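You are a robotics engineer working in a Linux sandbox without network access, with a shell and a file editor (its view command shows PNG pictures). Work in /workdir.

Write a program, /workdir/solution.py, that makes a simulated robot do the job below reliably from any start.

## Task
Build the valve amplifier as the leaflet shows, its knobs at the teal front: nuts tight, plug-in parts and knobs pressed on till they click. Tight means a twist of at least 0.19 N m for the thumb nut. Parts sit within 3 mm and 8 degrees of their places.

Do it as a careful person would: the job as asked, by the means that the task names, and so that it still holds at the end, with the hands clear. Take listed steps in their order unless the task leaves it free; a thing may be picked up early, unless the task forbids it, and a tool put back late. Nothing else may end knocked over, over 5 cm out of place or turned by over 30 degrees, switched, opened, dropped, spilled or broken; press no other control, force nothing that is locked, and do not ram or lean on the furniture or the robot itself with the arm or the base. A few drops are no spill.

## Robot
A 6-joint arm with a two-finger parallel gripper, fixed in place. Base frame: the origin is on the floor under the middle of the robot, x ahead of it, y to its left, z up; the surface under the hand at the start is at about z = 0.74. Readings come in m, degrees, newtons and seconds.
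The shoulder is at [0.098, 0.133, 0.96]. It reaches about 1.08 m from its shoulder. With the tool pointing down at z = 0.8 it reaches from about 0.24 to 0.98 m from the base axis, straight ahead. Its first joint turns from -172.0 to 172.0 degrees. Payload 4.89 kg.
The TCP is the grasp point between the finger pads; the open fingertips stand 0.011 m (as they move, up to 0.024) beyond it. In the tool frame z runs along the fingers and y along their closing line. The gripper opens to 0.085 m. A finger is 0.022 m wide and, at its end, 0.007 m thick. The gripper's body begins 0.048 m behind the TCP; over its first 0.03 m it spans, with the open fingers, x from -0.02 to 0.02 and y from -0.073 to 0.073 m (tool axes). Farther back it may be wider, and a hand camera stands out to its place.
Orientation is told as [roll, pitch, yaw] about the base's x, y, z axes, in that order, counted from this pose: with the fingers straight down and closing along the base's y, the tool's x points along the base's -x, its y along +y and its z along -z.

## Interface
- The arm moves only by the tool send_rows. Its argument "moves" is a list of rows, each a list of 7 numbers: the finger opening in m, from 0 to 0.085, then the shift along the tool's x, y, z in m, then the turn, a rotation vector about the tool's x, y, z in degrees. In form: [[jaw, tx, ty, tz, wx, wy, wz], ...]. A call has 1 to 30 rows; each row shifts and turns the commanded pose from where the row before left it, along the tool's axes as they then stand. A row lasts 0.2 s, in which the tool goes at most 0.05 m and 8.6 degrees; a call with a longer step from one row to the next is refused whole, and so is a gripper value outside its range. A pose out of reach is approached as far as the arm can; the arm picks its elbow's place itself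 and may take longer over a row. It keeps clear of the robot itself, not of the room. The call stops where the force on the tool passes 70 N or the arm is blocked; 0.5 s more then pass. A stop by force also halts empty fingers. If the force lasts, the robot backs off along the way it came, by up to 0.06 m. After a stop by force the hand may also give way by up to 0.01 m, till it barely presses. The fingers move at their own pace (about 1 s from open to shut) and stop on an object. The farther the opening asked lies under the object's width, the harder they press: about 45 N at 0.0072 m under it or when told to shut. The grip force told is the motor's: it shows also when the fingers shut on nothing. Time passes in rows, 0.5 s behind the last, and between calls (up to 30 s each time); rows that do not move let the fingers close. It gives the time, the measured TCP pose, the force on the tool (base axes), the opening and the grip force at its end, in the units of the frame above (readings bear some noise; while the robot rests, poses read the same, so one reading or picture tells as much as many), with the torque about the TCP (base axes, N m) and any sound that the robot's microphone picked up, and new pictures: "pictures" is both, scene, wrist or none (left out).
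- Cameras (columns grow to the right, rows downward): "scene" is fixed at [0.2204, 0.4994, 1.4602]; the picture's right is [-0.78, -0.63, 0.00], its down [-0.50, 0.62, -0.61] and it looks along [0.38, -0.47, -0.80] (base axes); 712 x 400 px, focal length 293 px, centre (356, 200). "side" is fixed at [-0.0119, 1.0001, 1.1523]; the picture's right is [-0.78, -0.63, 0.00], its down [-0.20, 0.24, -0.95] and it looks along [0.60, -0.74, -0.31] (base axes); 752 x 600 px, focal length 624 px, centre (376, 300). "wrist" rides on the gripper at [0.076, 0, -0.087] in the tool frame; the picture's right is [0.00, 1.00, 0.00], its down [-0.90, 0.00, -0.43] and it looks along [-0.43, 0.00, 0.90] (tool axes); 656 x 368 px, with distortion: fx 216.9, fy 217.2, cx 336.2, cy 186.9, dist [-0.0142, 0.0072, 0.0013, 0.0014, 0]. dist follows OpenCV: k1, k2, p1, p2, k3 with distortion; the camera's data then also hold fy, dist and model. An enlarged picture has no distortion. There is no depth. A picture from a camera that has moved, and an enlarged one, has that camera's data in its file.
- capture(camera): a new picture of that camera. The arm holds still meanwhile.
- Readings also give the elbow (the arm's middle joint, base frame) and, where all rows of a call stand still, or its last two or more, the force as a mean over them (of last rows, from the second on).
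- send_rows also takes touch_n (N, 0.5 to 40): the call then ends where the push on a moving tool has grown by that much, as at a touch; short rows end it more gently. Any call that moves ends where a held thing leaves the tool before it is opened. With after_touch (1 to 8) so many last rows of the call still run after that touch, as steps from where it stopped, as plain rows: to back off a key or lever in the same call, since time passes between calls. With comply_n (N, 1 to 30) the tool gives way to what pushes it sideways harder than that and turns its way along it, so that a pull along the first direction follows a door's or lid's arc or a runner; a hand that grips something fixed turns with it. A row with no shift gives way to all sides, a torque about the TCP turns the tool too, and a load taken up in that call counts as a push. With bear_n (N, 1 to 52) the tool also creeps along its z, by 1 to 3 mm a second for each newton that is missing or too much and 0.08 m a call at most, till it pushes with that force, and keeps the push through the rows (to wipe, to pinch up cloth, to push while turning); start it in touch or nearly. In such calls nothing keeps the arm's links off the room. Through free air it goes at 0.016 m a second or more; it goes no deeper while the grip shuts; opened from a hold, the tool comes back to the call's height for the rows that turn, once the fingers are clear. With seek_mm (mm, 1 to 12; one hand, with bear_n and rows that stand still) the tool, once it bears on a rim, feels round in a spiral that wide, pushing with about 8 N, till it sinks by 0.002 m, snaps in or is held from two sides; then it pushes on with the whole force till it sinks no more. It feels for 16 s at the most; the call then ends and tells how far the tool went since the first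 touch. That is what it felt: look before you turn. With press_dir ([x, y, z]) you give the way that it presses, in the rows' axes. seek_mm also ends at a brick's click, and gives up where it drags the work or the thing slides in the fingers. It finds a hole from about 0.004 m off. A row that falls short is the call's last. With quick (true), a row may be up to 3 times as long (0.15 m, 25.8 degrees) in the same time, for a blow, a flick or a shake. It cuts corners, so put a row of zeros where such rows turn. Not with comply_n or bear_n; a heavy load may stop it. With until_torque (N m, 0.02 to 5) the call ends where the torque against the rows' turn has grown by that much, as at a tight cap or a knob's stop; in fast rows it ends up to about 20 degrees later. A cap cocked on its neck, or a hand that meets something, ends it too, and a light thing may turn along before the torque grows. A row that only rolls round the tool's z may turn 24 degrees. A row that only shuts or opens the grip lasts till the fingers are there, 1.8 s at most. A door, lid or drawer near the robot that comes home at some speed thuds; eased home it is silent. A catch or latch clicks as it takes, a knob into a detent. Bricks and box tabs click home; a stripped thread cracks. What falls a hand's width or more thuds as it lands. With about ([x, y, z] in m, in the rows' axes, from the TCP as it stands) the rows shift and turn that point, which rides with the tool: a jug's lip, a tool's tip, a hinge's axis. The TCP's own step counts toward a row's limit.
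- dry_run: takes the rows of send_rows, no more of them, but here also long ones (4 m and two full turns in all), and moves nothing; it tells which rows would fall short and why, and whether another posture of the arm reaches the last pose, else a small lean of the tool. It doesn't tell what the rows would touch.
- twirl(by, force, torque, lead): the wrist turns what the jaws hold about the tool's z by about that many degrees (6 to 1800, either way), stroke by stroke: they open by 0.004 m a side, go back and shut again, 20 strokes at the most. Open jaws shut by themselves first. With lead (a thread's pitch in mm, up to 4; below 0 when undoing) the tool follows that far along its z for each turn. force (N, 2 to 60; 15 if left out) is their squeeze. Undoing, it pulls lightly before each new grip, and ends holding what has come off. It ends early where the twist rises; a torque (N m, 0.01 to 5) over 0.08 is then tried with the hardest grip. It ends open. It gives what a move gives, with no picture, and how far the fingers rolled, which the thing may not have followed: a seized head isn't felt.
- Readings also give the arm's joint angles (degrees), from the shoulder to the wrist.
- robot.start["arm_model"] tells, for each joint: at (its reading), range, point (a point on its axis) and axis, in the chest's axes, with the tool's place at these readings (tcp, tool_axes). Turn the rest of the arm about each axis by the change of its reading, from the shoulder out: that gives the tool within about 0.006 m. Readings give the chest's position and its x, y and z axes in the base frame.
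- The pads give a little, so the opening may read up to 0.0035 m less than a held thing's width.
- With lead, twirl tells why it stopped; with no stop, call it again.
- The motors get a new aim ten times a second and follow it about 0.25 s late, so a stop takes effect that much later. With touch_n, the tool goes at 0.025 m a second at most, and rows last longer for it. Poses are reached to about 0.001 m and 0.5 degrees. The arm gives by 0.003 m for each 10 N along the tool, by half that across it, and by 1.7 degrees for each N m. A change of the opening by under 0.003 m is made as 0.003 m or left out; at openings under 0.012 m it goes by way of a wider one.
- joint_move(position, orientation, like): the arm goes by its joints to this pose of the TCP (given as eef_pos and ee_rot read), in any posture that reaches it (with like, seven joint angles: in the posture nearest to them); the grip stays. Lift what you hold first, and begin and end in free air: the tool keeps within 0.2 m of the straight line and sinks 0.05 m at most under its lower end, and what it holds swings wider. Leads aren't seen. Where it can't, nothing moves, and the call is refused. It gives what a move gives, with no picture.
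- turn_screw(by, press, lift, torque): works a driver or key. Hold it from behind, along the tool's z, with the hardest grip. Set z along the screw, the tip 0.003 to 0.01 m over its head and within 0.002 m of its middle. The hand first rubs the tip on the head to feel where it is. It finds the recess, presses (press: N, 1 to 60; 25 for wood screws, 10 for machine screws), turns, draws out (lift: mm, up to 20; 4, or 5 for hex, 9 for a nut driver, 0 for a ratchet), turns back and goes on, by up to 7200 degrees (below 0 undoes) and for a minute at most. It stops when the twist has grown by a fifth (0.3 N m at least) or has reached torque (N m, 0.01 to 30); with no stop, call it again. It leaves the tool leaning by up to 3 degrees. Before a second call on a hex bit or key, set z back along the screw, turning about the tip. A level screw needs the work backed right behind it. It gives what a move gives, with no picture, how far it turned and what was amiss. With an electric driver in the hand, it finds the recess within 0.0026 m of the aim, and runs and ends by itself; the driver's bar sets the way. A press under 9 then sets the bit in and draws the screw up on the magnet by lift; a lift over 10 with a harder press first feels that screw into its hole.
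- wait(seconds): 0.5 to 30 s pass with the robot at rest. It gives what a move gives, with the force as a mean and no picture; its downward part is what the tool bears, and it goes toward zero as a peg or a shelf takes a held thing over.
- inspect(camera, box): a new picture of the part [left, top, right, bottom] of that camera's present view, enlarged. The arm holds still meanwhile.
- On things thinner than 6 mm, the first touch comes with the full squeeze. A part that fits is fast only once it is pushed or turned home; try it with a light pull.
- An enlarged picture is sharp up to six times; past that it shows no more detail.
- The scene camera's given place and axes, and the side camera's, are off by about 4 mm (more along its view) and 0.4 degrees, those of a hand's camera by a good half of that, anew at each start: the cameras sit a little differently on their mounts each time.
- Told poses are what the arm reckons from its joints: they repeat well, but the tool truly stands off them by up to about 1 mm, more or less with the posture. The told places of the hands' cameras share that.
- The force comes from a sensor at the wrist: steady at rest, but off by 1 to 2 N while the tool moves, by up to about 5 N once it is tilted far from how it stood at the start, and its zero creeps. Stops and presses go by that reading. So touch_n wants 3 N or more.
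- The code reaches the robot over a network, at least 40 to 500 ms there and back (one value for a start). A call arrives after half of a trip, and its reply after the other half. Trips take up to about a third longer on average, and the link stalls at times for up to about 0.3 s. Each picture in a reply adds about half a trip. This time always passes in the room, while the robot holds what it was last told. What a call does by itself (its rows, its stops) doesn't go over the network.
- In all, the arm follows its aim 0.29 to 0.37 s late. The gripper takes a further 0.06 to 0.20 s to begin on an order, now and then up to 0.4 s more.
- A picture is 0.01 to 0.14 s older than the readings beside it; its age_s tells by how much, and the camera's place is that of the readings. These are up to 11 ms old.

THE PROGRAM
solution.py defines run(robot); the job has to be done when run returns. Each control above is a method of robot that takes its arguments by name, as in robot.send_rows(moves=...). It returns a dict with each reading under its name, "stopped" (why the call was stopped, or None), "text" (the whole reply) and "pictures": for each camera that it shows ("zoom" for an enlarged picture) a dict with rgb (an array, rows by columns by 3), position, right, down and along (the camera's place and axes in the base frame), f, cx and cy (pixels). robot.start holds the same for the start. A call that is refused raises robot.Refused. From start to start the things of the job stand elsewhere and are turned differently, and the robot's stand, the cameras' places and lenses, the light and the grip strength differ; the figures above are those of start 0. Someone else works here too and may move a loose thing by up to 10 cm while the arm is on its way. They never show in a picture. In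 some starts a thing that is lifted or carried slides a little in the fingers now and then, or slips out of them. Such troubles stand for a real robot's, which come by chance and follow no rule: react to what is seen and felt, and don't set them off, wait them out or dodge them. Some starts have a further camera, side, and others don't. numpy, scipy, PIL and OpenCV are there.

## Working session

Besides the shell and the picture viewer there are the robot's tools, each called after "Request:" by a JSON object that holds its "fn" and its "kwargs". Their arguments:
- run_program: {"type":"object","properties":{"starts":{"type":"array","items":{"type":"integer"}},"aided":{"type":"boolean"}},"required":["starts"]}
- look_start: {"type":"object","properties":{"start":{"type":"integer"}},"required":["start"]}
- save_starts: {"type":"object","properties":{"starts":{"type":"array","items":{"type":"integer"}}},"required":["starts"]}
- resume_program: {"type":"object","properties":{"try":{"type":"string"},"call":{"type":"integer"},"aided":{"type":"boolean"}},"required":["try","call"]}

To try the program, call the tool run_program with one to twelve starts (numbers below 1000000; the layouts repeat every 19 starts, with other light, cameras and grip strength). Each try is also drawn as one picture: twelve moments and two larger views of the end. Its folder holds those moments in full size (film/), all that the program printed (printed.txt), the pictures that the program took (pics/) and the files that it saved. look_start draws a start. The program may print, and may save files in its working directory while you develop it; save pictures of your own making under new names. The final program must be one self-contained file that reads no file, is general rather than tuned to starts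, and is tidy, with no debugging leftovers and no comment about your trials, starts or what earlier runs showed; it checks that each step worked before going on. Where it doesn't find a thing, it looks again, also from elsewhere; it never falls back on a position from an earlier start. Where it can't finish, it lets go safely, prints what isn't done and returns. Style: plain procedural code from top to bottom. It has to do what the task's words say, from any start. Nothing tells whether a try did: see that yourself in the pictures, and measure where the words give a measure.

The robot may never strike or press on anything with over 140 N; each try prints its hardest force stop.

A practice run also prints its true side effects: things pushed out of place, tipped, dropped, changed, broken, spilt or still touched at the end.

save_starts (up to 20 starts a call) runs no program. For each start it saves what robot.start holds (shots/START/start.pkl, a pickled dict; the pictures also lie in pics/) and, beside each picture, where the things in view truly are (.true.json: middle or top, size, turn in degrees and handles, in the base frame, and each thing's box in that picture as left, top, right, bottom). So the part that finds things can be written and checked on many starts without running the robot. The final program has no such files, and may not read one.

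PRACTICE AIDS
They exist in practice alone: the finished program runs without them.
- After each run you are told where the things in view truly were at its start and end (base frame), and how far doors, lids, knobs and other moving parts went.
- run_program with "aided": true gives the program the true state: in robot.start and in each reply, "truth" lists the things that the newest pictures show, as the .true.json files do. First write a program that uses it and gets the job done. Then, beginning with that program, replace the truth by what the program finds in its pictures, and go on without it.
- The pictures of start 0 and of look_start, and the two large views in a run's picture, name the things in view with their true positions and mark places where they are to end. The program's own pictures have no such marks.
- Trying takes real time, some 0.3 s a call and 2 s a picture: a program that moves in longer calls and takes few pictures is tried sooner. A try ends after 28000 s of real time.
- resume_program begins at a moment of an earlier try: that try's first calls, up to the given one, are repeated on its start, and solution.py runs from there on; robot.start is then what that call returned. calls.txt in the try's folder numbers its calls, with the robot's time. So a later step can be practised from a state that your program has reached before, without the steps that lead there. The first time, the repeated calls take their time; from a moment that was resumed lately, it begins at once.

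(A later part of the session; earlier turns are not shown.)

```bash
cd /workdir; cat dev/p6_find.py
```

```text
# ---------------------------------------------------------------- colours

# Ranges of hue (degrees), saturation and brightness (the table's is 1).
COLOURS = {
    'table': (192, 218, 0.22, 0.5, 0.35, 9), 'tape': (42, 70, 0.13, 0.4, 0.9, 9), 'green': (85, 165, 0.1, 1, 0.1, 9),
    'teal': (155, 194, 0.2, 1, 0.15, 9), 'navy': (208, 240, 0.5, 1, 0.15, 9), 'yellow': (38, 65, 0.4, 1, 0.2, 9),
    'orange': (10, 35, 0.5, 1, 0.3, 9), 'wood': (22, 42, 0.25, 0.6, 0.4, 9), 'red': (330, 370, 0.25, 1, 0.05, 9),
    'dark': (0, 360, 0, 1, 0, 0.42), 'grey': (0, 360, 0, 0.2, 0.2, 9), 'metal': (0, 360, 0, 0.2, 0.42, 9),
    'dull': (0, 360, 0, 0.2, 0.2, 1.15), 'paper': (0, 90, 0, 0.35, 0.7, 9), 'bright': (0, 360, 0, 1, 1.15, 9),
}
# The colours of which a part always shows some, and its further colours.
PAINT = {
    'chassis': ('grey', ''), 'board': ('green', ''), 'plate': ('dark', ''), 'holder': ('wood', 'dull'), 'hem': ('grey', 'tape'),
    'capacitor': ('yellow', 'metal bright'), 'transformer': ('navy paper', 'metal'), 'regulator': ('red', 'dark'),
    'relay': ('orange', ''), 'sleeve': ('metal', 'dark'), 'nut': ('yellow', 'bright dark'), 'knob': ('grey', 'dark'),
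    'valve': ('metal', 'dark'),
}
# A colour that the part must show, and where: this tells its ends or its front and back apart.
MARKS = {kind: (colour, np.array(prisms)) for kind, (colour, prisms) in {
    'chassis': ('teal', [box(0, -63.4, 10.6, 10.6, 180, 0.4), box(0, -64.8, 4, 8, 180, 0.4)]),
    'board': ('navy', [box(x, y, 9.6, 9.6, 12, 12) for x, y in SHAFTS]),
    'plate': ('teal', [box(0, -59, 0, 0, 180, 0.5)]),
    'capacitor': ('dark', [rod(0, 0, 20, 20, 22.2)]),
    'transformer': ('paper metal', [box(0, 0, 28.5, 28.5, 30, 19)]),
    'regulator': ('red', [box(0, 0, 13, 26, 15.9, 29.9), box(0, 0, 20, 29.1, 3, 29.9)]),
}.items()}


def table_colour(rgb):
    """The median of a picture's table-blue pixels, or None if it shows few."""
    red, green, blue = rgb[::3, ::3].reshape(-1, 3).T + 3.0
    table = (blue > 1.28 * red) & (blue < 2.3 * red) & (blue > 1.04 * green) & (green > 1.12 * red)
    return np.median(np.c_[red, green, blue][table], 0) if table.mean() > 0.04 else None


def coloured(view, names):
    """Which pixels have one of the named colours. The table serves as the colour chart."""
    if 'hsv' not in view:
        table = table_colour(view['rgb'])
        S['tint'] = S['tint'] if table is None else table
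        view['hsv'] = cv2.cvtColor(np.float32((view['smooth'] ** 2 - 7) * (0.638, 0.844, 1) / S['tint']), cv2.COLOR_RGB2HSV)
    hue, saturation, value = np.moveaxis(view['hsv'], 2, 0)
    for name in set(names.split()) - set(view):
        h0, h1, s0, s1, v0, v1 = COLOURS[name]
        view[name] = ((hue - h0) % 360 <= h1 - h0) & (saturation >= s0) & (saturation <= s1) & (value >= v0) & (value < v1)
    return np.float32(np.any([view[name] for name in names.split()], 0))


def colours_of(kind, ground):
    """The colours that tell a part from this ground."""
    return ' '.join(name for name in ' '.join(PAINT[kind]).split() if name not in ground.split())


def share_of(names, points, views, others=()):
    """The share of the points that show these colours, where they are in sight."""
    shown = []
    for view in views:
        seen = points[in_sight(view, points, others)]
        shown += list(sample(coloured(view, names), project(view, seen)[0])) if len(seen) else []
    return np.sum(shown) / (len(shown) + 5)


def stripes(T, view):
    """How strongly the place of a valve's pins is striped lengthwise."""
    across = unit(np.cross(T[:3, 2], camera_of(view)[:3, 3] - T[:3, 3]))
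    grid = T[:3, 3] + np.linspace(MM, 8 * MM, 29)[:, None, None] * T[:3, 2] + np.linspace(-7 * MM, 7 * MM, 29)[:, None] * across
    patch = np.log(sample(view['smooth'], project(view, grid)[0]).mean(2))
    return np.abs(np.diff(patch.mean(0))).mean() - np.abs(np.diff(patch.mean(1))).mean()


def mark_seen(kind, T, views):
    """How much of a part's mark shows where this pose puts it. Pins that don't show are likeliest underneath."""
    if kind == 'valve':
        return np.clip(np.mean([stripes(T, view) for view in views]) / 0.015 - 1.5, 0, 1) + 0.3 * T[2, 2]
    if kind not in MARKS:
        return 0.0
    colour, prisms = MARKS[kind]
    core = SHAPE[kind] - np.array([0, 0, 0, -1, 1, 1, 1]) * 0.8 * MM
    return share_of(colour, apply(T, edges(prisms, MM)[0]), views, [(core, T)])


def paint_seen(kind, T, views, others=()):
    """How surely a part's main colour shows where this pose puts it, from 0 to 1."""
    points, middle, _ = outline(SOLID[kind][:1].tobytes())
    points = np.vstack([middle + k * (points - middle) for k in (0.4, 0.85)])
    return min(1, 3 * share_of(PAINT[kind][0], apply(T, points), views, others))


# ---------------------------------------------------------------- finding things

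CELL = 2 * MM


def unhidden(view, others):
    """Which pixels show neither the hand nor one of the others."""
    rows, columns = view['rgb'].shape[:2]
    if 'open' not in view:
        pixels = np.mgrid[4:columns - 3:8, 4:rows - 3:8].T
        free = in_sight(view, locate(view, pixels, S['table']).reshape(-1, 3), border=0).reshape(pixels.shape[:2])
        view['open'] = cv2.resize(cv2.erode(np.float32(free), None), (columns, rows), interpolation=cv2.INTER_NEAREST)
    mask = view['open'].copy()
    for shape, T in others:
        pixels, depth = project(view, apply(T, outline(shape.tobytes())[0]))
        if (depth > 0.03).any():
            hull = cv2.convexHull(np.int32(pixels[depth > 0.03]))
            cv2.polylines(cv2.fillConvexPoly(mask, hull, 0), [hull], True, 0, 7)
    return mask


def from_above(views, paints, corner, cells, height, others=()):
    """Maps of a level plane: for each paint the share of the views that show it there, and last how many see it."""
    maps = np.zeros((len(paints) + 1, cells, cells), np.float32)
    plane = np.array([[0, CELL, corner[0]], [CELL, 0, corner[1]], [0, 0, height], [0, 0, 1]])
    for view in views:
        mask = unhidden(view, others)
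        lens = np.array([[view['f'], 0, view['centre'][0]], [0, view['f'], view['centre'][1]], [0, 0, 1]])
        for total, image in zip(maps, [coloured(view, names) * mask for names in paints] + [mask]):
            total += cv2.warpPerspective(image, lens @ (inv(camera_of(view)) @ plane)[:3], (cells, cells),
                                         flags=cv2.WARP_INVERSE_MAP | cv2.INTER_LINEAR)
    return [*(maps[:-1] / np.maximum(maps[-1], 0.5)), maps[-1]]


def resting(kind, turn):
    """A part's pose when it rests on the origin, turned so."""
    T = pose(turn=turn)
    points = apply(T, outline(SOLID[kind].tobytes())[0])
    return at(T, -np.r_[(points.min(0) + points.max(0))[:2] / 2, points[:, 2].min()])


def candidates(kind, turn, views, centre, half, floor, most, others=(), ground='table tape'):
    """Poses in which a part's colours and outline stand out from the ground in the views, each with a score."""
    rest = resting(kind, turn)
    body = SOLID[kind][:1]
    top = apply(rest, outline(body.tobytes())[0])[:, 2].max()
    level = top / 2 + 2 * MM if kind in ROUND and not abs(rest[2, 2]) > 0.9 else top - 0.5 * MM
    corner, cells = np.asarray(centre[:2]) - half, int(2 * half / CELL)
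    own, bare = from_above(views, (colours_of(kind, ground), ground), corner, cells, floor + level, others)[:2]
    reach = int(outline(body.tobytes())[2] / CELL) + 6
    grid = np.mgrid[-reach:reach + 1, -reach:reach + 1].reshape(2, -1).T * CELL
    yaws = [0] if kind in ROUND and abs(rest[2, 2]) > 0.9 else range(0, 180, 5 if reach > 25 else 15)
    mean = lambda image, mask: cv2.filter2D(image, -1, np.float32(mask / mask.sum()), borderType=cv2.BORDER_CONSTANT)
    scores = []
    for yaw in yaws:
        points = apply(inv(yawed((0, 0, 0), yaw) @ rest), np.c_[grid, np.full(len(grid), level)])
        outside = distance(body, points).reshape(2 * reach + 1, -1)
        scores.append(mean(own, outside < 0) + mean(0.5 * (bare - own), (outside > 2 * MM) & (outside < 8 * MM)) - 0.5)
    best = np.max(scores, 0)
    peaks = np.argwhere((best == ndimage.maximum_filter(best, 9)) & (best > 0.2))
    peaks = sorted(peaks, key=lambda p: -best[tuple(p)])[:most]
    return [(best[i, j], yawed((*(corner + CELL * np.array([i, j])), floor), yaws[np.argmax([s[i, j] for s in scores])]) @ rest)
            for i, j in peaks]


def middle_of(kind, T):
    return apply(T, outline(SOLID[kind].tobytes())[1])


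def flips(kind, T):
    """The poses that have about the same outline."""
    rim, middle, _ = outline(SOLID[kind][:1].tobytes())
    turns = ([(0, 0, 180)] if kind in BIG else [(90, 0, 0), (180, 0, 0), (270, 0, 0)] if kind in BLOCKS
             else [] if kind in ('sleeve', 'holder') or kind == 'knob' and abs(T[2, 2]) < 0.5 else [(180, 0, 0)])
    poses = [T @ pose(middle) @ pose(turn=turn) @ pose(-middle) for turn in turns]
    return [T] + [raised(U, 0 if kind in BIG else apply(T, rim)[:, 2].min() - apply(U, rim)[:, 2].min()) for U in poses]


def settle(kind, T, views, reach=4 * MM, others=(), either_way=True, close=False):
    """Fit a resting part to the views. Gives the pose and a score."""
    on_table = lowest(SOLID[kind], T) < 2 * MM and np.abs(T[2, :3]).max() > 0.9995
    level = kind not in ('board', 'plate') and (on_table or close and len(views) == 1)
    slack = (reach / MM, reach / MM, 0, 0, 0, 8) if level else (reach / MM, reach / MM, 4, 3, 3, 5)
    results = []
    for start in flips(kind, T) if either_way else [T]:
        fits = [fit(SHAPE[kind], start, views, slack, reach, others)]
        if close and kind not in BIG:
            fits.append(fit(SHAPE[kind], slide_onto_edges(SHAPE[kind], start, views, 6 * MM, others), views, slack, MM, others))
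        fitted, score = max(fits, key=lambda result: result[1])
        results.append((score + 0.4 * mark_seen(kind, fitted, views), fitted, score))
    return max(results, key=lambda result: result[0])[1:]


def outline_misfit(kind, centres, turns, views, paint):
    """For many poses of a part's body at once, how badly its outline meets that of its colours in the views."""
    _, middle, radius = outline(SOLID[kind][:1].tobytes())
    points = centres[:, None] + (edges(SOLID[kind][:1], radius / 2)[0] - middle) @ turns.as_matrix().transpose(0, 2, 1)
    misfit = np.maximum(0, S['table'] - points[..., 2].min(1)) / radius
    compass = np.array([yawed((0, 0, 0), angle)[:2, 0] for angle in range(0, 360, 30)])
    for view in views:
        pixels, depth = project(view, points)
        size = radius * view['f'] / depth.mean()
        if (kind, paint) not in view:
            own = cv2.morphologyEx(np.uint8(coloured(view, paint)), cv2.MORPH_CLOSE, np.ones((int(size / 4) + 1,) * 2))
            view[kind, paint] = cv2.distanceTransform(1 - own, cv2.DIST_L2, 5) - cv2.distanceTransform(own, cv2.DIST_L2, 5)
        outside = np.clip(sample(view[kind, paint], pixels) / size, -0.3, 0.3)
        misfit += np.maximum(outside, 0).mean(1) + np.abs(np.take_along_axis(outside, (pixels @ compass.T).argmax(1), 1)).mean(1)
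    return misfit


def settle_askew(kind, T, views, others=(), climbers=40, steps=24):
    """Fit a part that may lie at any slant near this pose: first to its colours by a random search, then to the edges."""
    _, middle, radius = outline(SOLID[kind][:1].tobytes())
    dice, spread = S['dice'], 0.25 if kind in BIG else 1
    paint = colours_of(kind, PAINT[top_deck()['kind']][0] if mounted() else '')
    centres = apply(T, middle) + dice.uniform(0, 0.6 * radius, (climbers, 1)) * UP
    turns = Rotation.from_rotvec(dice.normal(0, spread, (climbers, 3))) * Rotation.from_matrix(T[:3, :3])
    for size in np.geomspace(0.25, 0.015, 30):
        noise = dice.normal(0, size, (climbers * steps, 6)) * (np.arange(climbers * steps) % steps > 0)[:, None]
        parents = np.repeat(np.arange(climbers), steps)
        centres, turns = centres[parents] + 0.6 * radius * noise[:, :3], Rotation.from_rotvec(noise[:, 3:]) * turns[parents]
        misfit = outline_misfit(kind, centres, turns, views, paint).reshape(climbers, steps)
        best = (np.arange(climbers) * steps + misfit.argmin(1))[np.argsort(misfit.min(1))]
        centres, turns = centres[best], turns[best]
    starts = [pose(centre, turn) @ pose(-middle) for centre, turn in zip(centres[:24:2], turns.as_rotvec(degrees=True)[:24:2])]
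    return max((settle(kind, start, views, 6 * MM if kind in BIG else 2 * MM, others) for start in starts), key=lambda result: result[1])


def showing(views, point, most=3):
    """The views that show a point best."""
    good = [view for view in views if in_sight(view, point[None], border=20)[0]]
    return sorted(good, key=lambda view: np.linalg.norm(camera_of(view)[:3, 3] - point) / view['f'])[:most]


def overlaps(kind, T, others):
    points = np.vstack([middle_of(kind, T), (apply(T, outline(SOLID[kind][:1].tobytes())[0][::7]) + middle_of(kind, T)) / 2])
    return any(distance(shape, apply(inv(U), points)).min() < 0 for shape, U in others)


def missing(kind):
    return COUNT[kind] - sum(thing['kind'] == kind for thing in S['things'])


def doubted(kind, T):
    """How often a part of this kind was looked for in vain in this pose."""
    return sum(old['kind'] == kind and np.abs(np.abs(old['T'][2, :3]) - np.abs(T[2, :3])).max() < 0.3
               and np.linalg.norm(middle_of(kind, old['T']) - middle_of(kind, T)) < 10 * MM for old in S['refuted'])


def merit_of(kind, T, views, score):
    """A score, less for a pose in which the part's colour is wanting or in which it was looked for in vain."""
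    return score - 0.4 * (1 - paint_seen(kind, T, views, standing() if kind not in BIG else ())) - 0.15 * doubted(kind, T)


def likely_poses(kind, turns, views, centre, half, floor, others, ground='table tape'):
    """Where the views may show a part of this kind: merits and poses."""
    found = []
    for turn in turns:
        for match, T in candidates(kind, turn, views, centre, half, S['table'] + floor, COUNT[kind] + 6, others, ground):
            near = showing(views, middle_of(kind, T))
            if near and not overlaps(kind, T, others):
                T, score = settle(kind, T, near, 6 * MM if kind in BIG else 4 * MM, either_way=kind in MARKS or kind == 'relay')
                found.append((merit_of(kind, T, near, score + 0.6 * match) - 0.3 * np.linalg.norm((T[:3, 3] - centre)[:2]), kind, T))
    return sorted(found, key=lambda item: -item[0])


def poses_on_assembly(kind, views):
    """Where the views may show a part that has fallen on the assembly or on to its own seat: merits and poses."""
    deck, seat, found = top_deck(), S['chassis'] @ S['seat'], []
    floor = deck['seat'][2, 3] + SOLID[deck['kind']][0, 4]
    fittings = [(prism[None], thing['T']) for thing in mounted() for prism in SOLID[thing['kind']]
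                if prism[4] + thing['seat'][2, 3] > floor + 6 * MM]
    if kind not in BIG:
        found = [item for item in likely_poses(kind, ATTITUDES[kind], views, deck['T'][:3, 3], 0.12, floor, fittings, PAINT[deck['kind']][0])
                 if np.all(np.abs(apply(inv(deck['T']), middle_of(kind, item[2]))[:2]) < SOLID[deck['kind']][0, 5:])]
    for height in range(2, FITS[kind][0] - 10, 9):
        T, score = settle(kind, raised(seat, height * MM), showing(views, seat[:3, 3]), 2 * MM, standing(), either_way=False)
        found.append((merit_of(kind, T, views, score + 0.4), kind, T))
    log('on assembly', [(item[0], inv(seat) @ item[2]) for item in sorted(found, key=lambda item: -item[0])[:3]])
    return found


def poses_askew(kind, found, views):
    """Where the views may show a part at a slant, near the likeliest of these poses: merits and poses."""
    askew, tried = [], []
    for _, _, T in sorted(found, key=lambda item: -item[0]):
        near = showing(views, middle_of(kind, T), 4)
        if len(tried) < 3 and near and not overlaps(kind, T, tried):
            tried.append((SOLID[kind], T))
            T, score = settle_askew(kind, T, near)
            if kind in BIG or not overlaps(kind, T, [(SOLID[thing['kind']], thing['T']) for thing in S['things']]):
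                askew.append((merit_of(kind, T, near, score + 0.3), kind, T))
    log('askew', [(item[0], item[2]) for item in askew])
    return askew


def search(kinds, views, centre, half, attitudes=3):
    """Look in the views for the missing parts of these kinds and add the likeliest to the things."""
    found, taken = [], [(SOLID[thing['kind']], thing['T']) for thing in S['things'] if thing['kind'] == 'valve']
    for kind in filter(missing, kinds):
        floor = 12 * MM if kind in ('board', 'plate') else 0
        others = [(SOLID[thing['kind']], thing['T']) for thing in S['things'] if thing['kind'] in BIG] if kind in BIG else standing()
        poses = likely_poses(kind, ATTITUDES[kind][:attitudes], views, centre, half, floor, others)
        poses += poses_in_holder(views) if kind == 'valve' else []
        if mounted() and kind == S['kind']:
            poses += poses_on_assembly(kind, views)
            poses += poses_askew(kind, poses, views) if sum(merit > 1.2 for merit, _, _ in poses) < missing(kind) else []
        found += poses
    log('ranked', sorted(found, key=lambda item: -item[0])) if 'robot' not in S else None
    for merit, kind, T in sorted(found, key=lambda item: -item[0]):
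        if missing(kind) > 0 and merit > 0.7 and not overlaps(kind, T, taken):
            taken.append((SOLID[kind], T))
            S['things'].append({'kind': kind, 'T': T, 'seat': None, 'known': attitudes == 1 and kind in ('sleeve', 'nut', 'knob', 'valve')})
            log('found', kind, merit, T)


def poses_in_holder(views):
    """Where the views may show a valve in its holder: merits and poses."""
    places = [thing['T'] @ pose((x * MM, 0, 5 * MM)) for thing in S['things'] if thing['kind'] == 'holder' for x in (-27, 27)]
    found = [(fit(SHAPE['valve'], T, showing(views, T[:3, 3]), (1, 1, 0, 0, 0, 0), 2 * MM, standing())[1], T) for T in places]
    log('in holder', [score for score, _ in found])
    return [(merit_of('valve', T, views, score + (0.5 if mounted() else 1)), 'valve', T) for score, T in found]


def find_leaflet(views, centre):
    """The leaflet as an obstacle. It leans away from the parts and is found by its lower edge."""
    fits = []
    sheet = np.c_[np.mgrid[-0.2:0.2:0.02, 0.01:0.2:0.02].reshape(2, -1).T, np.zeros(200)]
    for match, T in candidates('hem', UPRIGHT, views, centre, 0.6, S['table'], 30, ground='table'):
        T = yawed(T[:3, 3], heading(T[:3, 0]) + (180 if apply(inv(T), centre)[1] > 0 else 0)) @ pose((0, -9 * MM, 0), (60, 0, 0))
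        paper, table, ink = (share_of(names, apply(T, sheet), views) for names in ('grey tape', 'table', 'green'))
        if paper - 3 * table > 0.3 and ink > 0.02:
            T, score = fit(SHAPE['leaflet'], T, showing(views, T[:3, 3], 4), (15, 15, 0, 0, 0, 2), 12 * MM)
            fits.append((match + score + paper - 3 * table - 2 * np.linalg.norm(T[:3, 3] - centre), T))
    return [(SOLID['leaflet'], T) for _, T in sorted(fits, key=lambda item: -item[0])[:1]]


def map_table(views, centre, half=0.6):
    """Note where the table is bare, and what else than the kit stands on it."""
    corner, cells = centre[:2] - half, int(2 * half / CELL)
    bare = from_above(views, ['table'], corner, cells, S['table'])[0] > 0.3
    S['bare'] = corner, ndimage.distance_transform_edt(bare) * CELL
    share, count = from_above(views, ['table tape'], corner, cells, S['table'] + 8 * MM, standing())
    blobs, number = ndimage.label(ndimage.binary_opening((share < 0.2) & (count > 0.5), iterations=2))
    for label, (rows, columns) in enumerate(ndimage.find_objects(blobs), 1):
        blob = blobs[rows, columns] == label
        if 120 * MM ** 2 < blob.sum() * CELL ** 2 < 0.012:
            height = 20 if ndimage.distance_transform_edt(np.pad(blob, 1)).max() * CELL < 14 * MM else 70
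            strips = [box(2 * row + 2, run.start + run.stop - 1, 0, height, 6, 2 * (run.stop - run.start))
                      for row in range(0, len(blob), 3) for run, in ndimage.find_objects(ndimage.label(blob[row:row + 3].any(0))[0])]
            S['clutter'].append((np.array(strips), pose((*(corner + CELL * np.array([rows.start, columns.start])), S['table']))))
```

```bash
cd /workdir; cat dev/p7_job.py
```

```text
# ---------------------------------------------------------------- taking stock

def mounted():
    """The chassis and all that is on it."""
    return [thing for thing in S['things'] if thing['seat'] is not None]


def top_deck():
    """The uppermost of chassis, board and plate in the assembly."""
    return max((thing for thing in mounted() if thing['kind'] in BIG), key=lambda thing: thing['seat'][2, 3])


def on_assembly(thing):
    place = apply(inv(S['chassis']), middle_of(thing['kind'], thing['T'])) if mounted() else np.ones(3)
    return np.all(np.abs(place[:2]) < SOLID['chassis'][0, 5:])


def place_assembly(deck, T):
    """Take the deck's pose as the whole assembly's."""
    S['chassis'] = T @ inv(deck['seat'])
    for thing in mounted():
        thing['T'] = S['chassis'] @ thing['seat']


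def locate_kit():
    """The middle of the kit, from the fixed camera and wide pictures of the hand's camera."""
    start, outward = S['robot'].start, heading(S['tool'][:3, 3] - S['shoulder'])
    views = [make_view(start['pictures']['scene'], False)]
    for turn in (0, -35, 35):
        place = apply(yawed((*S['shoulder'][:2], S['table']), outward + turn), (0.62, 0, 0.41))
        if way := sweep(S['aim'], hand_pose(place, outward + turn, 15)):
            views.append(make_view(move(way, pictures='wrist')['pictures']['wrist'], True))
        options = [candidates(kind, UPRIGHT, views, place, 1.0, S['table'] + 12 * MM, 4) for kind in BIG]
        groups = []
        for group in itertools.product(*options):
            places = np.array([T[:3, 3] for _, T in group])
            gaps = [np.linalg.norm(a - b) for a, b in itertools.combinations(places, 2)]
            if min(gaps) > 0.1 and max(gaps) < 0.7:
                groups.append((sum(match for match, _ in group), places.mean(0)))
        merit, centre = max(groups, key=lambda group: group[0], default=(0, place))
        if merit > 1.25:
            break
    log('kit', merit, centre)
    return np.r_[centre[:2], S['table']]


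def take_tiles(places):
    """Pictures from high above, one for each bearing and radius."""
    views = []
    for bearing, radius in places:
        lean, ahead = (20, 0.2) if radius > 0.85 else (0, 0.06)
        eye = apply(yawed((*S['shoulder'][:2], S['table']), bearing), (radius - ahead, 0, 0.41))
        T = hand_pose((0, 0, 0), bearing, lean)
        way = route(S['aim'], at(T, eye - (T @ S['mount'])[:3, 3]))
        if way:
            move(way, OPEN)
            rows, columns = S['lens']['rgb'].shape[:2]
            corners = np.array([0.26 * columns, 0.055 * rows, 0.76 * columns, 0.555 * rows])
            views.append(make_view(S['robot'].inspect(camera='wrist', box=corners.astype(int).tolist())['pictures']['zoom'], True))
    return views


def look_all_over():
    """Pictures from high above of the whole workplace, each time from other places."""
    bearing, shift = heading(S['centre'] - S['shoulder']), (0, 0.35, -0.35)[S['surveys'] % 3]
    rings = ((0.38, 1), (0.58, 1.5), (0.78, 1.5), (0.98, 1))
    S['surveys'] += 1
    return take_tiles([(bearing + np.degrees((step + shift) * 0.3 / radius), radius)
                       for k, (radius, span) in enumerate(rings) for step in np.arange(-span, span + 0.1)[::(-1) ** k]])


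def survey():
    """Look over the whole workplace and note anew where everything is."""
    if not mounted():
        S['centre'] = locate_kit()
    centre, views = S['centre'], look_all_over()
    S['things'], S['lost'] = mounted(), {}
    if mounted():
        find_assembly(views, 0.3)
    search([*BIG, 'holder'], views, centre, 0.6)
    big = [thing for thing in S['things'] if thing['kind'] in BIG]
    if not mounted() and big:
        centre = S['centre'] = np.r_[np.mean([thing['T'][:2, 3] for thing in big], 0), S['table']]
        for thing in big:
            slack = (5, 5, 0, 0, 0, 3) if thing['kind'] == 'chassis' else (5, 5, 4, 3, 3, 3)
            thing['T'] = fit(SHAPE[thing['kind']], thing['T'], showing(views, thing['T'][:3, 3], 6), slack, calibrate=True)[0]
        S['rests'] = [(SOLID['rest'], yawed((*thing['T'][:2, 3], S['table']), heading(thing['T'][:3, 0])))
                      for thing in big if thing['T'][2, 3] > S['table'] + 6 * MM]
    S['clutter'] = find_leaflet(views, centre)
    search(COUNT, views, centre, 0.6, 3 if mounted() else 1)
    search(COUNT, views, centre, 0.6)
    map_table(views, centre)


def find_assembly(views, half):
    deck = top_deck()
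    floor = lowest(SOLID[deck['kind']], deck['T'])
    found = likely_poses(deck['kind'], [UPRIGHT], views, deck['T'][:3, 3], half, floor, [])
    log('assembly', [item[0] for item in found[:3]])
    if found and found[0][0] > 0.65:
        T = found[0][2]
        place_assembly(deck, yawed((*T[:2, 3], deck['T'][2, 3]), heading(T[:3, 0])))


def look_around(point):
    """Pictures from high above of what lies within some 0.2 m of a point."""
    bearing, radius = heading(point - S['shoulder']), np.linalg.norm((point - S['shoulder'])[:2])
    return take_tiles([(bearing + np.degrees(side / radius), np.clip(radius + out, 0.36, 1.0))
                       for side, out in ((-0.1, -0.08), (0.1, -0.08), (0.1, 0.08), (-0.1, 0.08))])


def study_assembly():
    """Measure the assembly from all sides; this also tells where the camera truly sits on the hand."""
    deck = top_deck()
    kind = deck['kind']
    views = views_of(deck, ((-150, -10), (-80, 10), (0, -20), (0, 15), (80, 10), (150, -10)), 0.21)
    T = settle(kind, deck['T'], views, 5 * MM, standing(deck), kind == 'chassis')[0]
    before = S['twist'], S['certainty']
    for reach in (3 * MM, 1.5 * MM):
        S['certainty'] = np.linalg.inv(np.linalg.inv(before[1]) + np.diag(np.repeat([0.5, 0.1], 3) ** 2))
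        T, score = fit(SHAPE[kind], T, views, (5, 5, 3, 0.3, 0.3, 3), reach, standing(deck), calibrate=True)
    log('study', kind, score, T, S['twist'], [mark_seen(kind, F, views) for F in flips(kind, T)])
    if score < 0.5:
        S['twist'], S['certainty'] = before
        find_assembly(look_around(T[:3, 3]), 0.25)
        raise Trouble('the assembly is not where it was')
    place_assembly(deck, yawed(T[:3, 3], heading(T[:3, 0])))
    S['table'], S['studied'] = S['chassis'][2, 3], kind


def find_again(kind):
    """Look for a part that has gone: round where it was, and if that fails or has failed before, all over the table."""
    point = S['lost'].pop(kind)
    if kind == 'valve':
        S['things'] = [thing for thing in S['things'] if thing['seat'] is not None or thing['kind'] not in ('holder', 'valve')
                       or np.linalg.norm((thing['T'][:3, 3] - point)[:2]) > 0.1]
    views = look_around(point)
    if S['misled'] == 0:
        search(['holder'], views, point, 0.3)
        search([kind], views, point, 0.3)
    if missing(kind):
        views += look_all_over()
        search(['holder'], views, S['centre'], 0.6)
        search([kind], views, S['centre'], 0.6)


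def loose(kind):
    """The parts of this kind that are still to be used, the best to begin with first; they are looked for if none is known."""
    known = lambda: [thing for thing in S['things'] if thing['kind'] == kind and thing['seat'] is None]
    if kind in S['lost']:
        find_again(kind)
    if not known():
        survey()
    if not known():
        raise Trouble(f'no {kind} is to be seen')
    return sorted(known(), key=lambda thing: (not on_assembly(thing), not upright(thing['T']),
                                              np.linalg.norm(thing['T'][:3, 3] - S['tool'][:3, 3])))


# ---------------------------------------------------------------- telling which way round a part is

def confirm(thing, views, either_way=False):
    """Correct a loose part's pose from close views; it is trouble if the part isn't there."""
    kind, T, others = thing['kind'], thing['T'], standing(thing)
    if kind == 'valve' and T[2, 2] > 0.99999:
        T, score = fit(SHAPE[kind], T, views, (2, 2, 0, 0, 0, 0), 3 * MM, others)
    else:
        T, score = settle(kind, T, views, 4 * MM, others, either_way, close=True)
    if score < 0.65 and len(views) > 1 and paint_seen(kind, T, views, others) > 0.5:
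        U, better = settle_askew(kind, T, views, others)
        log('askew', score, better, U)
        T, score = (U, better) if better > score + 0.08 else (T, score)
    paint = paint_seen(kind, T, views, others)
    log('confirm', kind, score, paint, (middle_of(kind, T) - middle_of(kind, thing['T'])) / MM, T[:3, 2])
    snap(kind, views[0], [(SHAPE[kind], T)], others)
    if score < 0.45 or (score < 0.7 and paint < 0.4):
        S['misled'] += not thing['known']
        forget(thing)
        raise Trouble(f'the {kind} is not where it was')
    thing['T'] = T


def ink(kind, T, view):
    """The share of a part's top face that is print, and whether its heavier line, the first, lies towards the back."""
    _, _, _, _, top, a, b = SOLID[kind][0]
    x, y = np.meshgrid(np.linspace(-0.72 * a, 0.72 * a, 70), np.linspace(-0.6 * b, 0.6 * b, 70))
    face = sample(view['smooth'], project(view, apply(T, np.stack([x, y, top + 0 * x], -1)))[0])[..., :2].mean(2)
    paper = cv2.GaussianBlur(cv2.morphologyEx(face, cv2.MORPH_CLOSE, np.ones((15, 15))), (0, 0), 3)
    dark = np.clip((1 - face / paper - 0.04) / 0.08, 0, 1) + 1e-9
    snap_face(face)
    log('ink', dark.mean(), np.average((y - np.average(y, weights=dark)) ** 3, weights=dark) * 1e9, np.average(y, weights=dark) / MM)
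    return dark.mean(), np.average((y - np.average(y, weights=dark)) ** 3, weights=dark) < 0


def find_printed_face(thing):
    """The relay's pose with its printed face as the top; where no print shows, the likeliest face that can't be seen."""
    point, unseen = middle_of('relay', thing['T']), []
    options = flips('relay', thing['T'])
    easiest = lambda T: -2 * T[2, 2] - T[:3, 2] @ unit(S['shoulder'] - point)
    for T in sorted(options[::2], key=easiest) + sorted(options[1::2], key=easiest):
        poses = [viewpoint(point, heading(-T[:3, 2]) + off, lean, height, slant) for off in (0, -25, 25) for height in (0.15, 0.19)
                 for lean, slant in ((0, 45), (-15, 50), (20, 20), (45, 0))]
        if T[2, 2] > 0.7:
            view = views_of(thing, [(0, 0)], 0.17)[0]
        elif T[2, 2] > -0.7 and go_to_see(point, poses, standing(thing)):
            view = look_at(thing, 5 * MM)
        else:
            unseen.append(T)
            continue
        T, score = settle('relay', T, [view], 2 * MM, standing(thing), either_way=False)
        log('relay face', score)
        snap('relayface', view, [(SHAPE['relay'], T)])
        if score > 0.4 and ink('relay', T, view)[0] > 0.03:
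            return T
    if not unseen:
        forget(thing)
        raise Trouble('no print shows on the relay')
    return unseen[0]


def identify(thing):
    """Look closely at a part to tell its top and its front."""
    kind = thing['kind']
    plain = kind in ('capacitor', *BLOCKS) and S['doubt'] == 0
    views = views_of(thing, [(0, 0)] if plain else [(-60, 10), (60, 10)], 0.22 if kind in BIG else 0.17)
    confirm(thing, views, either_way=True)
    if kind == 'relay' and not (upright(thing['T']) and ink(kind, thing['T'], views[0])[0] > 0.03):
        thing['T'] = find_printed_face(thing)
        views = views_of(thing, [(0, 0)], 0.17) if upright(thing['T']) else views
    if kind in ('relay', 'transformer') and upright(thing['T']):
        thing['T'] = thing['T'] @ yawed((0, 0, 0), 0 if ink(kind, thing['T'], views[0])[1] else 180)
    thing['known'] = True


# ---------------------------------------------------------------- handling

def seen_in_hand(start, slack, swings=(0,)):
    """The held part's pose in the tool frame as the camera sees it, its score, and the score of the pose started from."""
    thing = S['held']
    shape, thing['T'] = SHAPE[thing['kind']], S['tool'] @ start
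    view = look_at(thing, 8 * MM)
    pads = yawed(apply(view['tool'], (0, 0, 0.012)), heading(view['tool'][:3, 1]) - 90)
    fits = [fit(shape, pads @ pose(turn=(0, swing, 0)) @ inv(pads) @ view['tool'] @ start, [view], slack, pivot=pads) for swing in swings]
    T, score = fits[np.argmax([score - 0.005 * abs(swing) for (_, score), swing in zip(fits, swings)])]
    snap('hand', view, [(shape, T)])
    return inv(view['tool']) @ T, score, fit(shape, view['tool'] @ start, [view], np.zeros(6), 0)[1]


def check_grip():
    """See whether the part has slid in the fingers, and allow for it."""
    kind = S['held']['kind']
    leaning = S['tool'][2, 2] > -0.98
    slack = (3, 1, 3, 2, 4, 2) if kind in BIG else (1.5 if leaning else 0.5, 0.3, 4, 0.3, 3, 0.3)
    seen, score, unmoved = seen_in_hand(S['seen'], slack, (0, -5, 5, -10, 10))
    log('grip', kind, score, unmoved, (middle_of(kind, seen) - middle_of(kind, S['seen'])) / MM, turn_of(seen @ inv(S['seen'])))
    if score > 0.45 and (kind in BIG or score > unmoved + 0.15):
        S['grip'] = seen if kind in BIG else seen @ inv(S['seen']) @ S['grip']
        S['seen'] = seen
    S['held']['T'] = S['tool'] @ S['grip']


def drawn_back(hand, distance):
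    """A hand's pose moved upwards as steeply as the plane of its pads allows."""
    return at(hand, hand[:3, 3] + distance * unit(UP - hand[2, 1] * hand[:3, 1]))


def pick(thing, G, width):
    """Grip a part as planned. Gives False if it lay elsewhere than the plan took it to."""
    kind, planned = thing['kind'], thing['T']
    travel(drawn_back(planned @ G, 0.06), OPEN)
    confirm(thing, [look_at(thing)])
    grasp, opening = thing['T'] @ G, width + spare()[0]
    if np.linalg.norm((grasp - planned @ G)[:3, 3]) > 6 * MM or room(grasp, opening, standing(thing)) < spare()[1] - 1.5 * MM:
        return False
    move(between(S['aim'], drawn_back(grasp, 0.04)) + [drawn_back(grasp, 0.04)] * 3, opening)
    if move(between(S['aim'], grasp), touch_n=6)['stopped'] and S['tool'][2, 3] > grasp[2, 3] + 2 * MM:
        forget(thing)
        raise Trouble(f'the fingers met something on the way to the {kind}')
    reply = send([S['aim']], 0)
    log('shut', kind, reply['width'] / MM, width / MM, reply['grip_force'], reply['contact_force'])
    if not width - 4 * MM < reply['width'] < width + 2.5 * MM:
        send([S['aim']], opening)
        forget(thing)
        raise Trouble(f'the fingers did not close on the {kind}')
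    miss = inv(grasp) @ S['tool']
    S['held'], S['width'], S['grip'] = thing, reply['width'], inv(G @ pose(miss[:3, 3] * (1, 0, 1), turn_of(miss) * (0, 1, 0)))
    S['picked'] = thing['T'], S['grip']
    S['seen'], score, _ = seen_in_hand(S['grip'], (3, 1.5, 3, 1.5, 3, 1.5))
    log('held', score, (middle_of(kind, S['seen']) - middle_of(kind, S['grip'])) / MM, turn_of(S['seen'] @ inv(S['grip'])))
    return True


def lift(height):
    """Rise; a small part that stands is drawn along its own axis, for it may stand in a hole."""
    T = S['tool'] @ S['grip'] if S['held'] and S['held']['kind'] not in BIG else np.eye(4)
    move(between(S['aim'], at(S['aim'], S['aim'][:3, 3] + height * (T[:3, 2] if upright(T) else UP)), 0.01))


def height_above(goal):
    return (middle_of(S['held']['kind'], S['tool'] @ S['grip']) - middle_of(S['held']['kind'], goal))[2]


def lower(goal, force=5):
    """Lower the held part straight down till it touches. Gives its height above the goal."""
    move(between(S['aim'], raised(S['aim'], -max(0, height_above(goal)) - 8 * MM), 2 * MM), touch_n=force)
    log('lower', height_above(goal) / MM, S['reply']['contact_force'], S['reply']['stopped'] is not None)
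    return height_above(goal)


def press(goal, force, **options):
    """Push the held part down with a force. Gives its height above the goal."""
    move([S['aim']] * 5, bear_n=force, press_dir=(-S['aim'][2, :3]).tolist(), **options)
    log('press', force, options, inv(goal) @ S['tool'] @ S['grip'], S['reply']['contact_force'], S['clicked'], S['reply']['stopped'])
    return height_above(goal)


def release(by):
    """Open the fingers and rise."""
    thing, S['held'] = S['held'], None
    thing['T'] = S['tool'] @ S['grip']
    send([S['aim']], S['width'] + by)
    move(between(S['aim'], raised(S['aim'], 0.06), 0.02))


def set_down(goal):
    """Put the held part on the table."""
    thing = S['held']
    travel(raised(goal, 0.018) @ inv(S['grip']))
    if lower(goal, 4) > 9 * MM:
        S['clutter'].append((SOLID[thing['kind']], goal))
        raise Trouble('the place on the table is taken')
    release(16 * MM)
    thing['T'], thing['known'] = at(goal, (*thing['T'][:2, 3], goal[2, 3])), False


def park():
    """Put the held part down the way up that it was found: where it came from, or else on the bare table."""
    thing, (origin, S['grip']) = S['held'], S['picked']
    goals = [goal for goal, _ in sorted(free_poses(thing, squared_up(origin), S['tool'][:3, 3]), key=lambda item: item[1])]
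    awkward = thing['kind'] == 'valve' or gap(SOLID[thing['kind']], origin, [(SOLID[t['kind']], t['T']) for t in mounted()]) < 5 * MM
    for goal in goals + [origin] if awkward or S['doubt'] > 2 else [origin]:
        hand = goal @ inv(S['grip'])
        if goal is origin or room(hand, S['width'] + 16 * MM, standing(thing)) > MM and solve_arm(raised(hand, 0.09)):
            return set_down(goal)


def check_assembly(seat, hover):
    """With a part in the hand, see where the assembly now is; a large part is held aside for that."""
    deck, thing = top_deck(), S['held']
    if thing['kind'] in BIG:
        points = apply(deck['T'], outline(SOLID[deck['kind']].tobytes())[0][::4])
        options = [raised(hover @ pose((x, y, 0)), z) for x in (0, -0.06, 0.06) for y in (-0.17, -0.12, 0.12, 0.17) for z in (0.03, 0.08)]
        options = [T for T in options if room(T, S['width'], standing(thing)) > 0.01 and gap(SOLID[thing['kind']], T @ S['grip'], standing(thing)) > 0.01]
        lens = dict(S['lens'], centre=np.array([S['lens']['cx'], S['lens']['cy']]), on_hand=True, opening=S['width'])
        sight = lambda T: in_sight(dict(lens, told=T @ S['mount'], tool=T), points, [(SOLID[thing['kind']], T @ S['grip'])]).mean()
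        hover = max(options, key=sight, default=hover)
    travel(hover)
    thing['T'] = S['tool'] @ S['grip']
    view = look_at(deck)
    T, score = fit(SHAPE[deck['kind']], deck['T'], [view], (3, 3, 0, 0, 0, 2), others=standing(deck))
    shift = np.linalg.norm((T @ inv(deck['seat']) @ seat - S['chassis'] @ seat)[:3, 3])
    log('deck', score, inv(deck['T']) @ T)
    snap('deck', view, [(SHAPE[deck['kind']], T)], standing(deck))
    if score < 0.5 or shift > 3 * MM:
        S['studied'] = None
        raise Trouble('the assembly has moved')
    if thing['kind'] not in BIG:
        place_assembly(deck, T)


def tighten(nut, goal):
    """Start a nut on its thread with one long turn, then run it down. The hand is set right after every few strokes."""
    wrist = S['reply']['joint angles'][-1]
    turned = lambda angle: S['aim'] @ S['grip'] @ yawed((0, 0, 0), -angle) @ inv(S['grip'])
    hand = at(turned(-wrist), (*(S['aim'] @ S['grip'])[:2, 3], (goal @ inv(S['grip']))[2, 3] + 1.5 * MM))
    move([turned(angle) for angle in np.arange(0, max(1, 165 - wrist), 8)], bear_n=4)
    log('started', height_above(goal) / MM, S['reply']['contact_force'], S['reply']['stopped'])
    S['held'], stop, tight = None, None, False
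    for _ in range(12):
        send([S['aim']], S['width'] + 9 * MM)
        move(between(S['aim'], hand, 2 * MM), touch_n=8)
        if 'torque' in str(stop):
            view = look(middle_of('nut', goal), 0.025)
            T, score = fit(SHAPE['nut'], goal, [view], (0.3, 0.3, 5, 1, 1, 0))
            log('nut', score, inv(goal) @ T)
            snap('nut', view, [(SHAPE['nut'], T)])
            tight = score > 0.45 and T[2, 3] < goal[2, 3] + 2 * MM
        if tight:
            break
        reply = note(S['robot'].twirl(by=450, force=15, torque=NUT_TORQUE, lead=0.9))
        S['aim'], S['jaw'], stop = S['tool'], reply['width'], reply['stopped']
        log('twirl', reply.get('fingers rolled'), stop, inv(hand) @ S['tool'], reply['width'] / MM)
        if reply['width'] < S['width']:
            break
    send([S['aim']], S['width'] + 9 * MM)
    move(between(S['aim'], raised(S['aim'], 0.06), 0.02))
    if not tight:
        nut['T'] = goal
        forget(nut)
        raise Trouble('the nut did not run down tight')


def push_home(kind, goal):
    """Lower the held part and work it down for as long as it gets deeper. Gives True once it is home."""
    entry, before, S['clicked'] = FITS[kind][1] * MM, np.inf, False
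    for _ in range(4):
        height = lower(goal)
        if kind in CLICKING and not S['clicked']:
            height = press(goal, 10)
        if height < entry or S['clicked'] or height > before - 0.7 * MM:
            break
        before = height
        press(goal, 10, seek_mm=4)
    for force in (36, 45) if kind in CLICKING and height < entry else ():
        if not S['clicked']:
            press(goal, force)
    return S['clicked'] if kind in CLICKING else height < entry


def on_seat(kind, goal):
    """Whether the held part stands on its seat already."""
    T = inv(goal) @ S['tool'] @ S['grip']
    return np.hypot(*T[:2, 3]) < 3 * MM and T[2, 2] > 0.99 and (kind in ROUND or T[0, 0] > 0.99)


def insert(thing, seat):
    """Bring the held part over its seat and put it home."""
    kind, hover, goal = thing['kind'], FITS[thing['kind']][0] * MM, S['chassis'] @ seat
    if kind == 'nut' and (arm := solve_arm(goal @ inv(S['grip']))):
        seat = seat @ yawed((0, 0, 0), arm[0][5] + 160)
    home = on_seat(kind, goal) and push_home(kind, goal)
    for _ in range(2):
        if not home:
            lift(0.04)
            check_assembly(seat, raised(S['chassis'] @ seat, hover) @ inv(S['grip']))
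            goal = S['chassis'] @ seat
            travel(raised(goal, hover) @ inv(S['grip']))
            check_grip()
            move(between(S['aim'], raised(goal, hover - 5 * MM) @ inv(S['grip'])))
            home = push_home(kind, goal)
    if not home:
        raise Trouble(f'the {kind} does not go home')
    if kind in CLICKING:
        move([S['aim']] * 3, bear_n=2)
    if kind == 'nut':
        tighten(thing, goal)
    else:
        release(12 * MM if kind in BIG else 6 * MM)
    thing['seat'], thing['T'] = seat, S['chassis'] @ seat


# ---------------------------------------------------------------- the job

def advance(kind):
    """Do the next thing that brings a part of this kind to its seat. Gives True once it is there."""
    if not mounted():
        chassis = loose('chassis')[0]
        chassis['seat'], S['chassis'] = np.eye(4), chassis['T']
    if S['studied'] is None or S['studied'] == 'chassis' != top_deck()['kind']:
        study_assembly()
    things = loose(kind)
    for S['cramped'], thing in itertools.product((False, True), things):
        if not thing['known']:
            identify(thing)
        if choice := next_move(thing, S['chassis'] @ S['seat']):
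            break
    else:
        forget(things[0])
        raise Trouble(f'the {kind} cannot be gripped where it lies')
    G, width, goal, direct = choice
    log('plan', kind, direct, G, goal)
    if not pick(thing, G, width):
        return False
    if direct:
        insert(thing, inv(S['chassis']) @ goal)
    else:
        lift(0.04)
        set_down(goal)
    return direct


def back_off():
    """Get the hand clear and empty after trouble."""
    lift(np.clip(0.13 - lowest(hand_shape(OPEN), S['aim']), 0, 0.07))
    if S['held']:
        park()


def install(kind, seat):
    """Do one step of the leaflet, starting anew after trouble. Gives True once it is done."""
    S['kind'], S['seat'], S['doubt'], S['misled'], troubled = kind, seat, 0, 0, False
    for _ in range(24):
        try:
            if troubled:
                back_off()
            troubled = False
            if advance(kind):
                return True
        except Exception as trouble:
            print(f'{kind}: {trouble}')
            log('trouble', trouble)
            S['doubt'], troubled = S['doubt'] + 1, True
            if S['doubt'] > 11:
                break
    return False


def withdraw():
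    """Put down whatever is still in the hand and take the hand clear."""
    if S['held']:
        drop = lowest(SOLID[S['held']['kind']], S['tool'] @ S['grip'])
        send(between(S['aim'], raised(S['aim'], -drop - 5 * MM), 0.01), touch_n=5)
        send([S['aim']], S['width'] + 16 * MM)
    send(between(S['aim'], raised(S['aim'], 0.1)))


def run(robot):
    S.clear()
    S.update(robot=robot, things=[], clutter=[], rests=[], lost={}, refuted=[], held=None, jaw=OPEN, table=0.74, centre=None,
             tint=np.array([85.0, 115.0, 140.0]), twist=np.eye(4), certainty=np.diag(np.array([1.5, 1.5, 4, 0.4, 0.4, 0.4]) ** -2.0),
             looks=1, surveys=0, studied=None, dice=np.random.default_rng(0))
    learn_arm(robot.start)
    note(robot.start)
    steps = list(STEPS)
    while steps and install(steps[0][0], pose(np.array(steps[0][1:]) * MM)):
        log('DONE', steps[0][0])
        steps.pop(0)
    withdraw()
    print('Not done: ' + ', '.join(step[0] for step in steps) if steps else 'The amplifier is built.')
```

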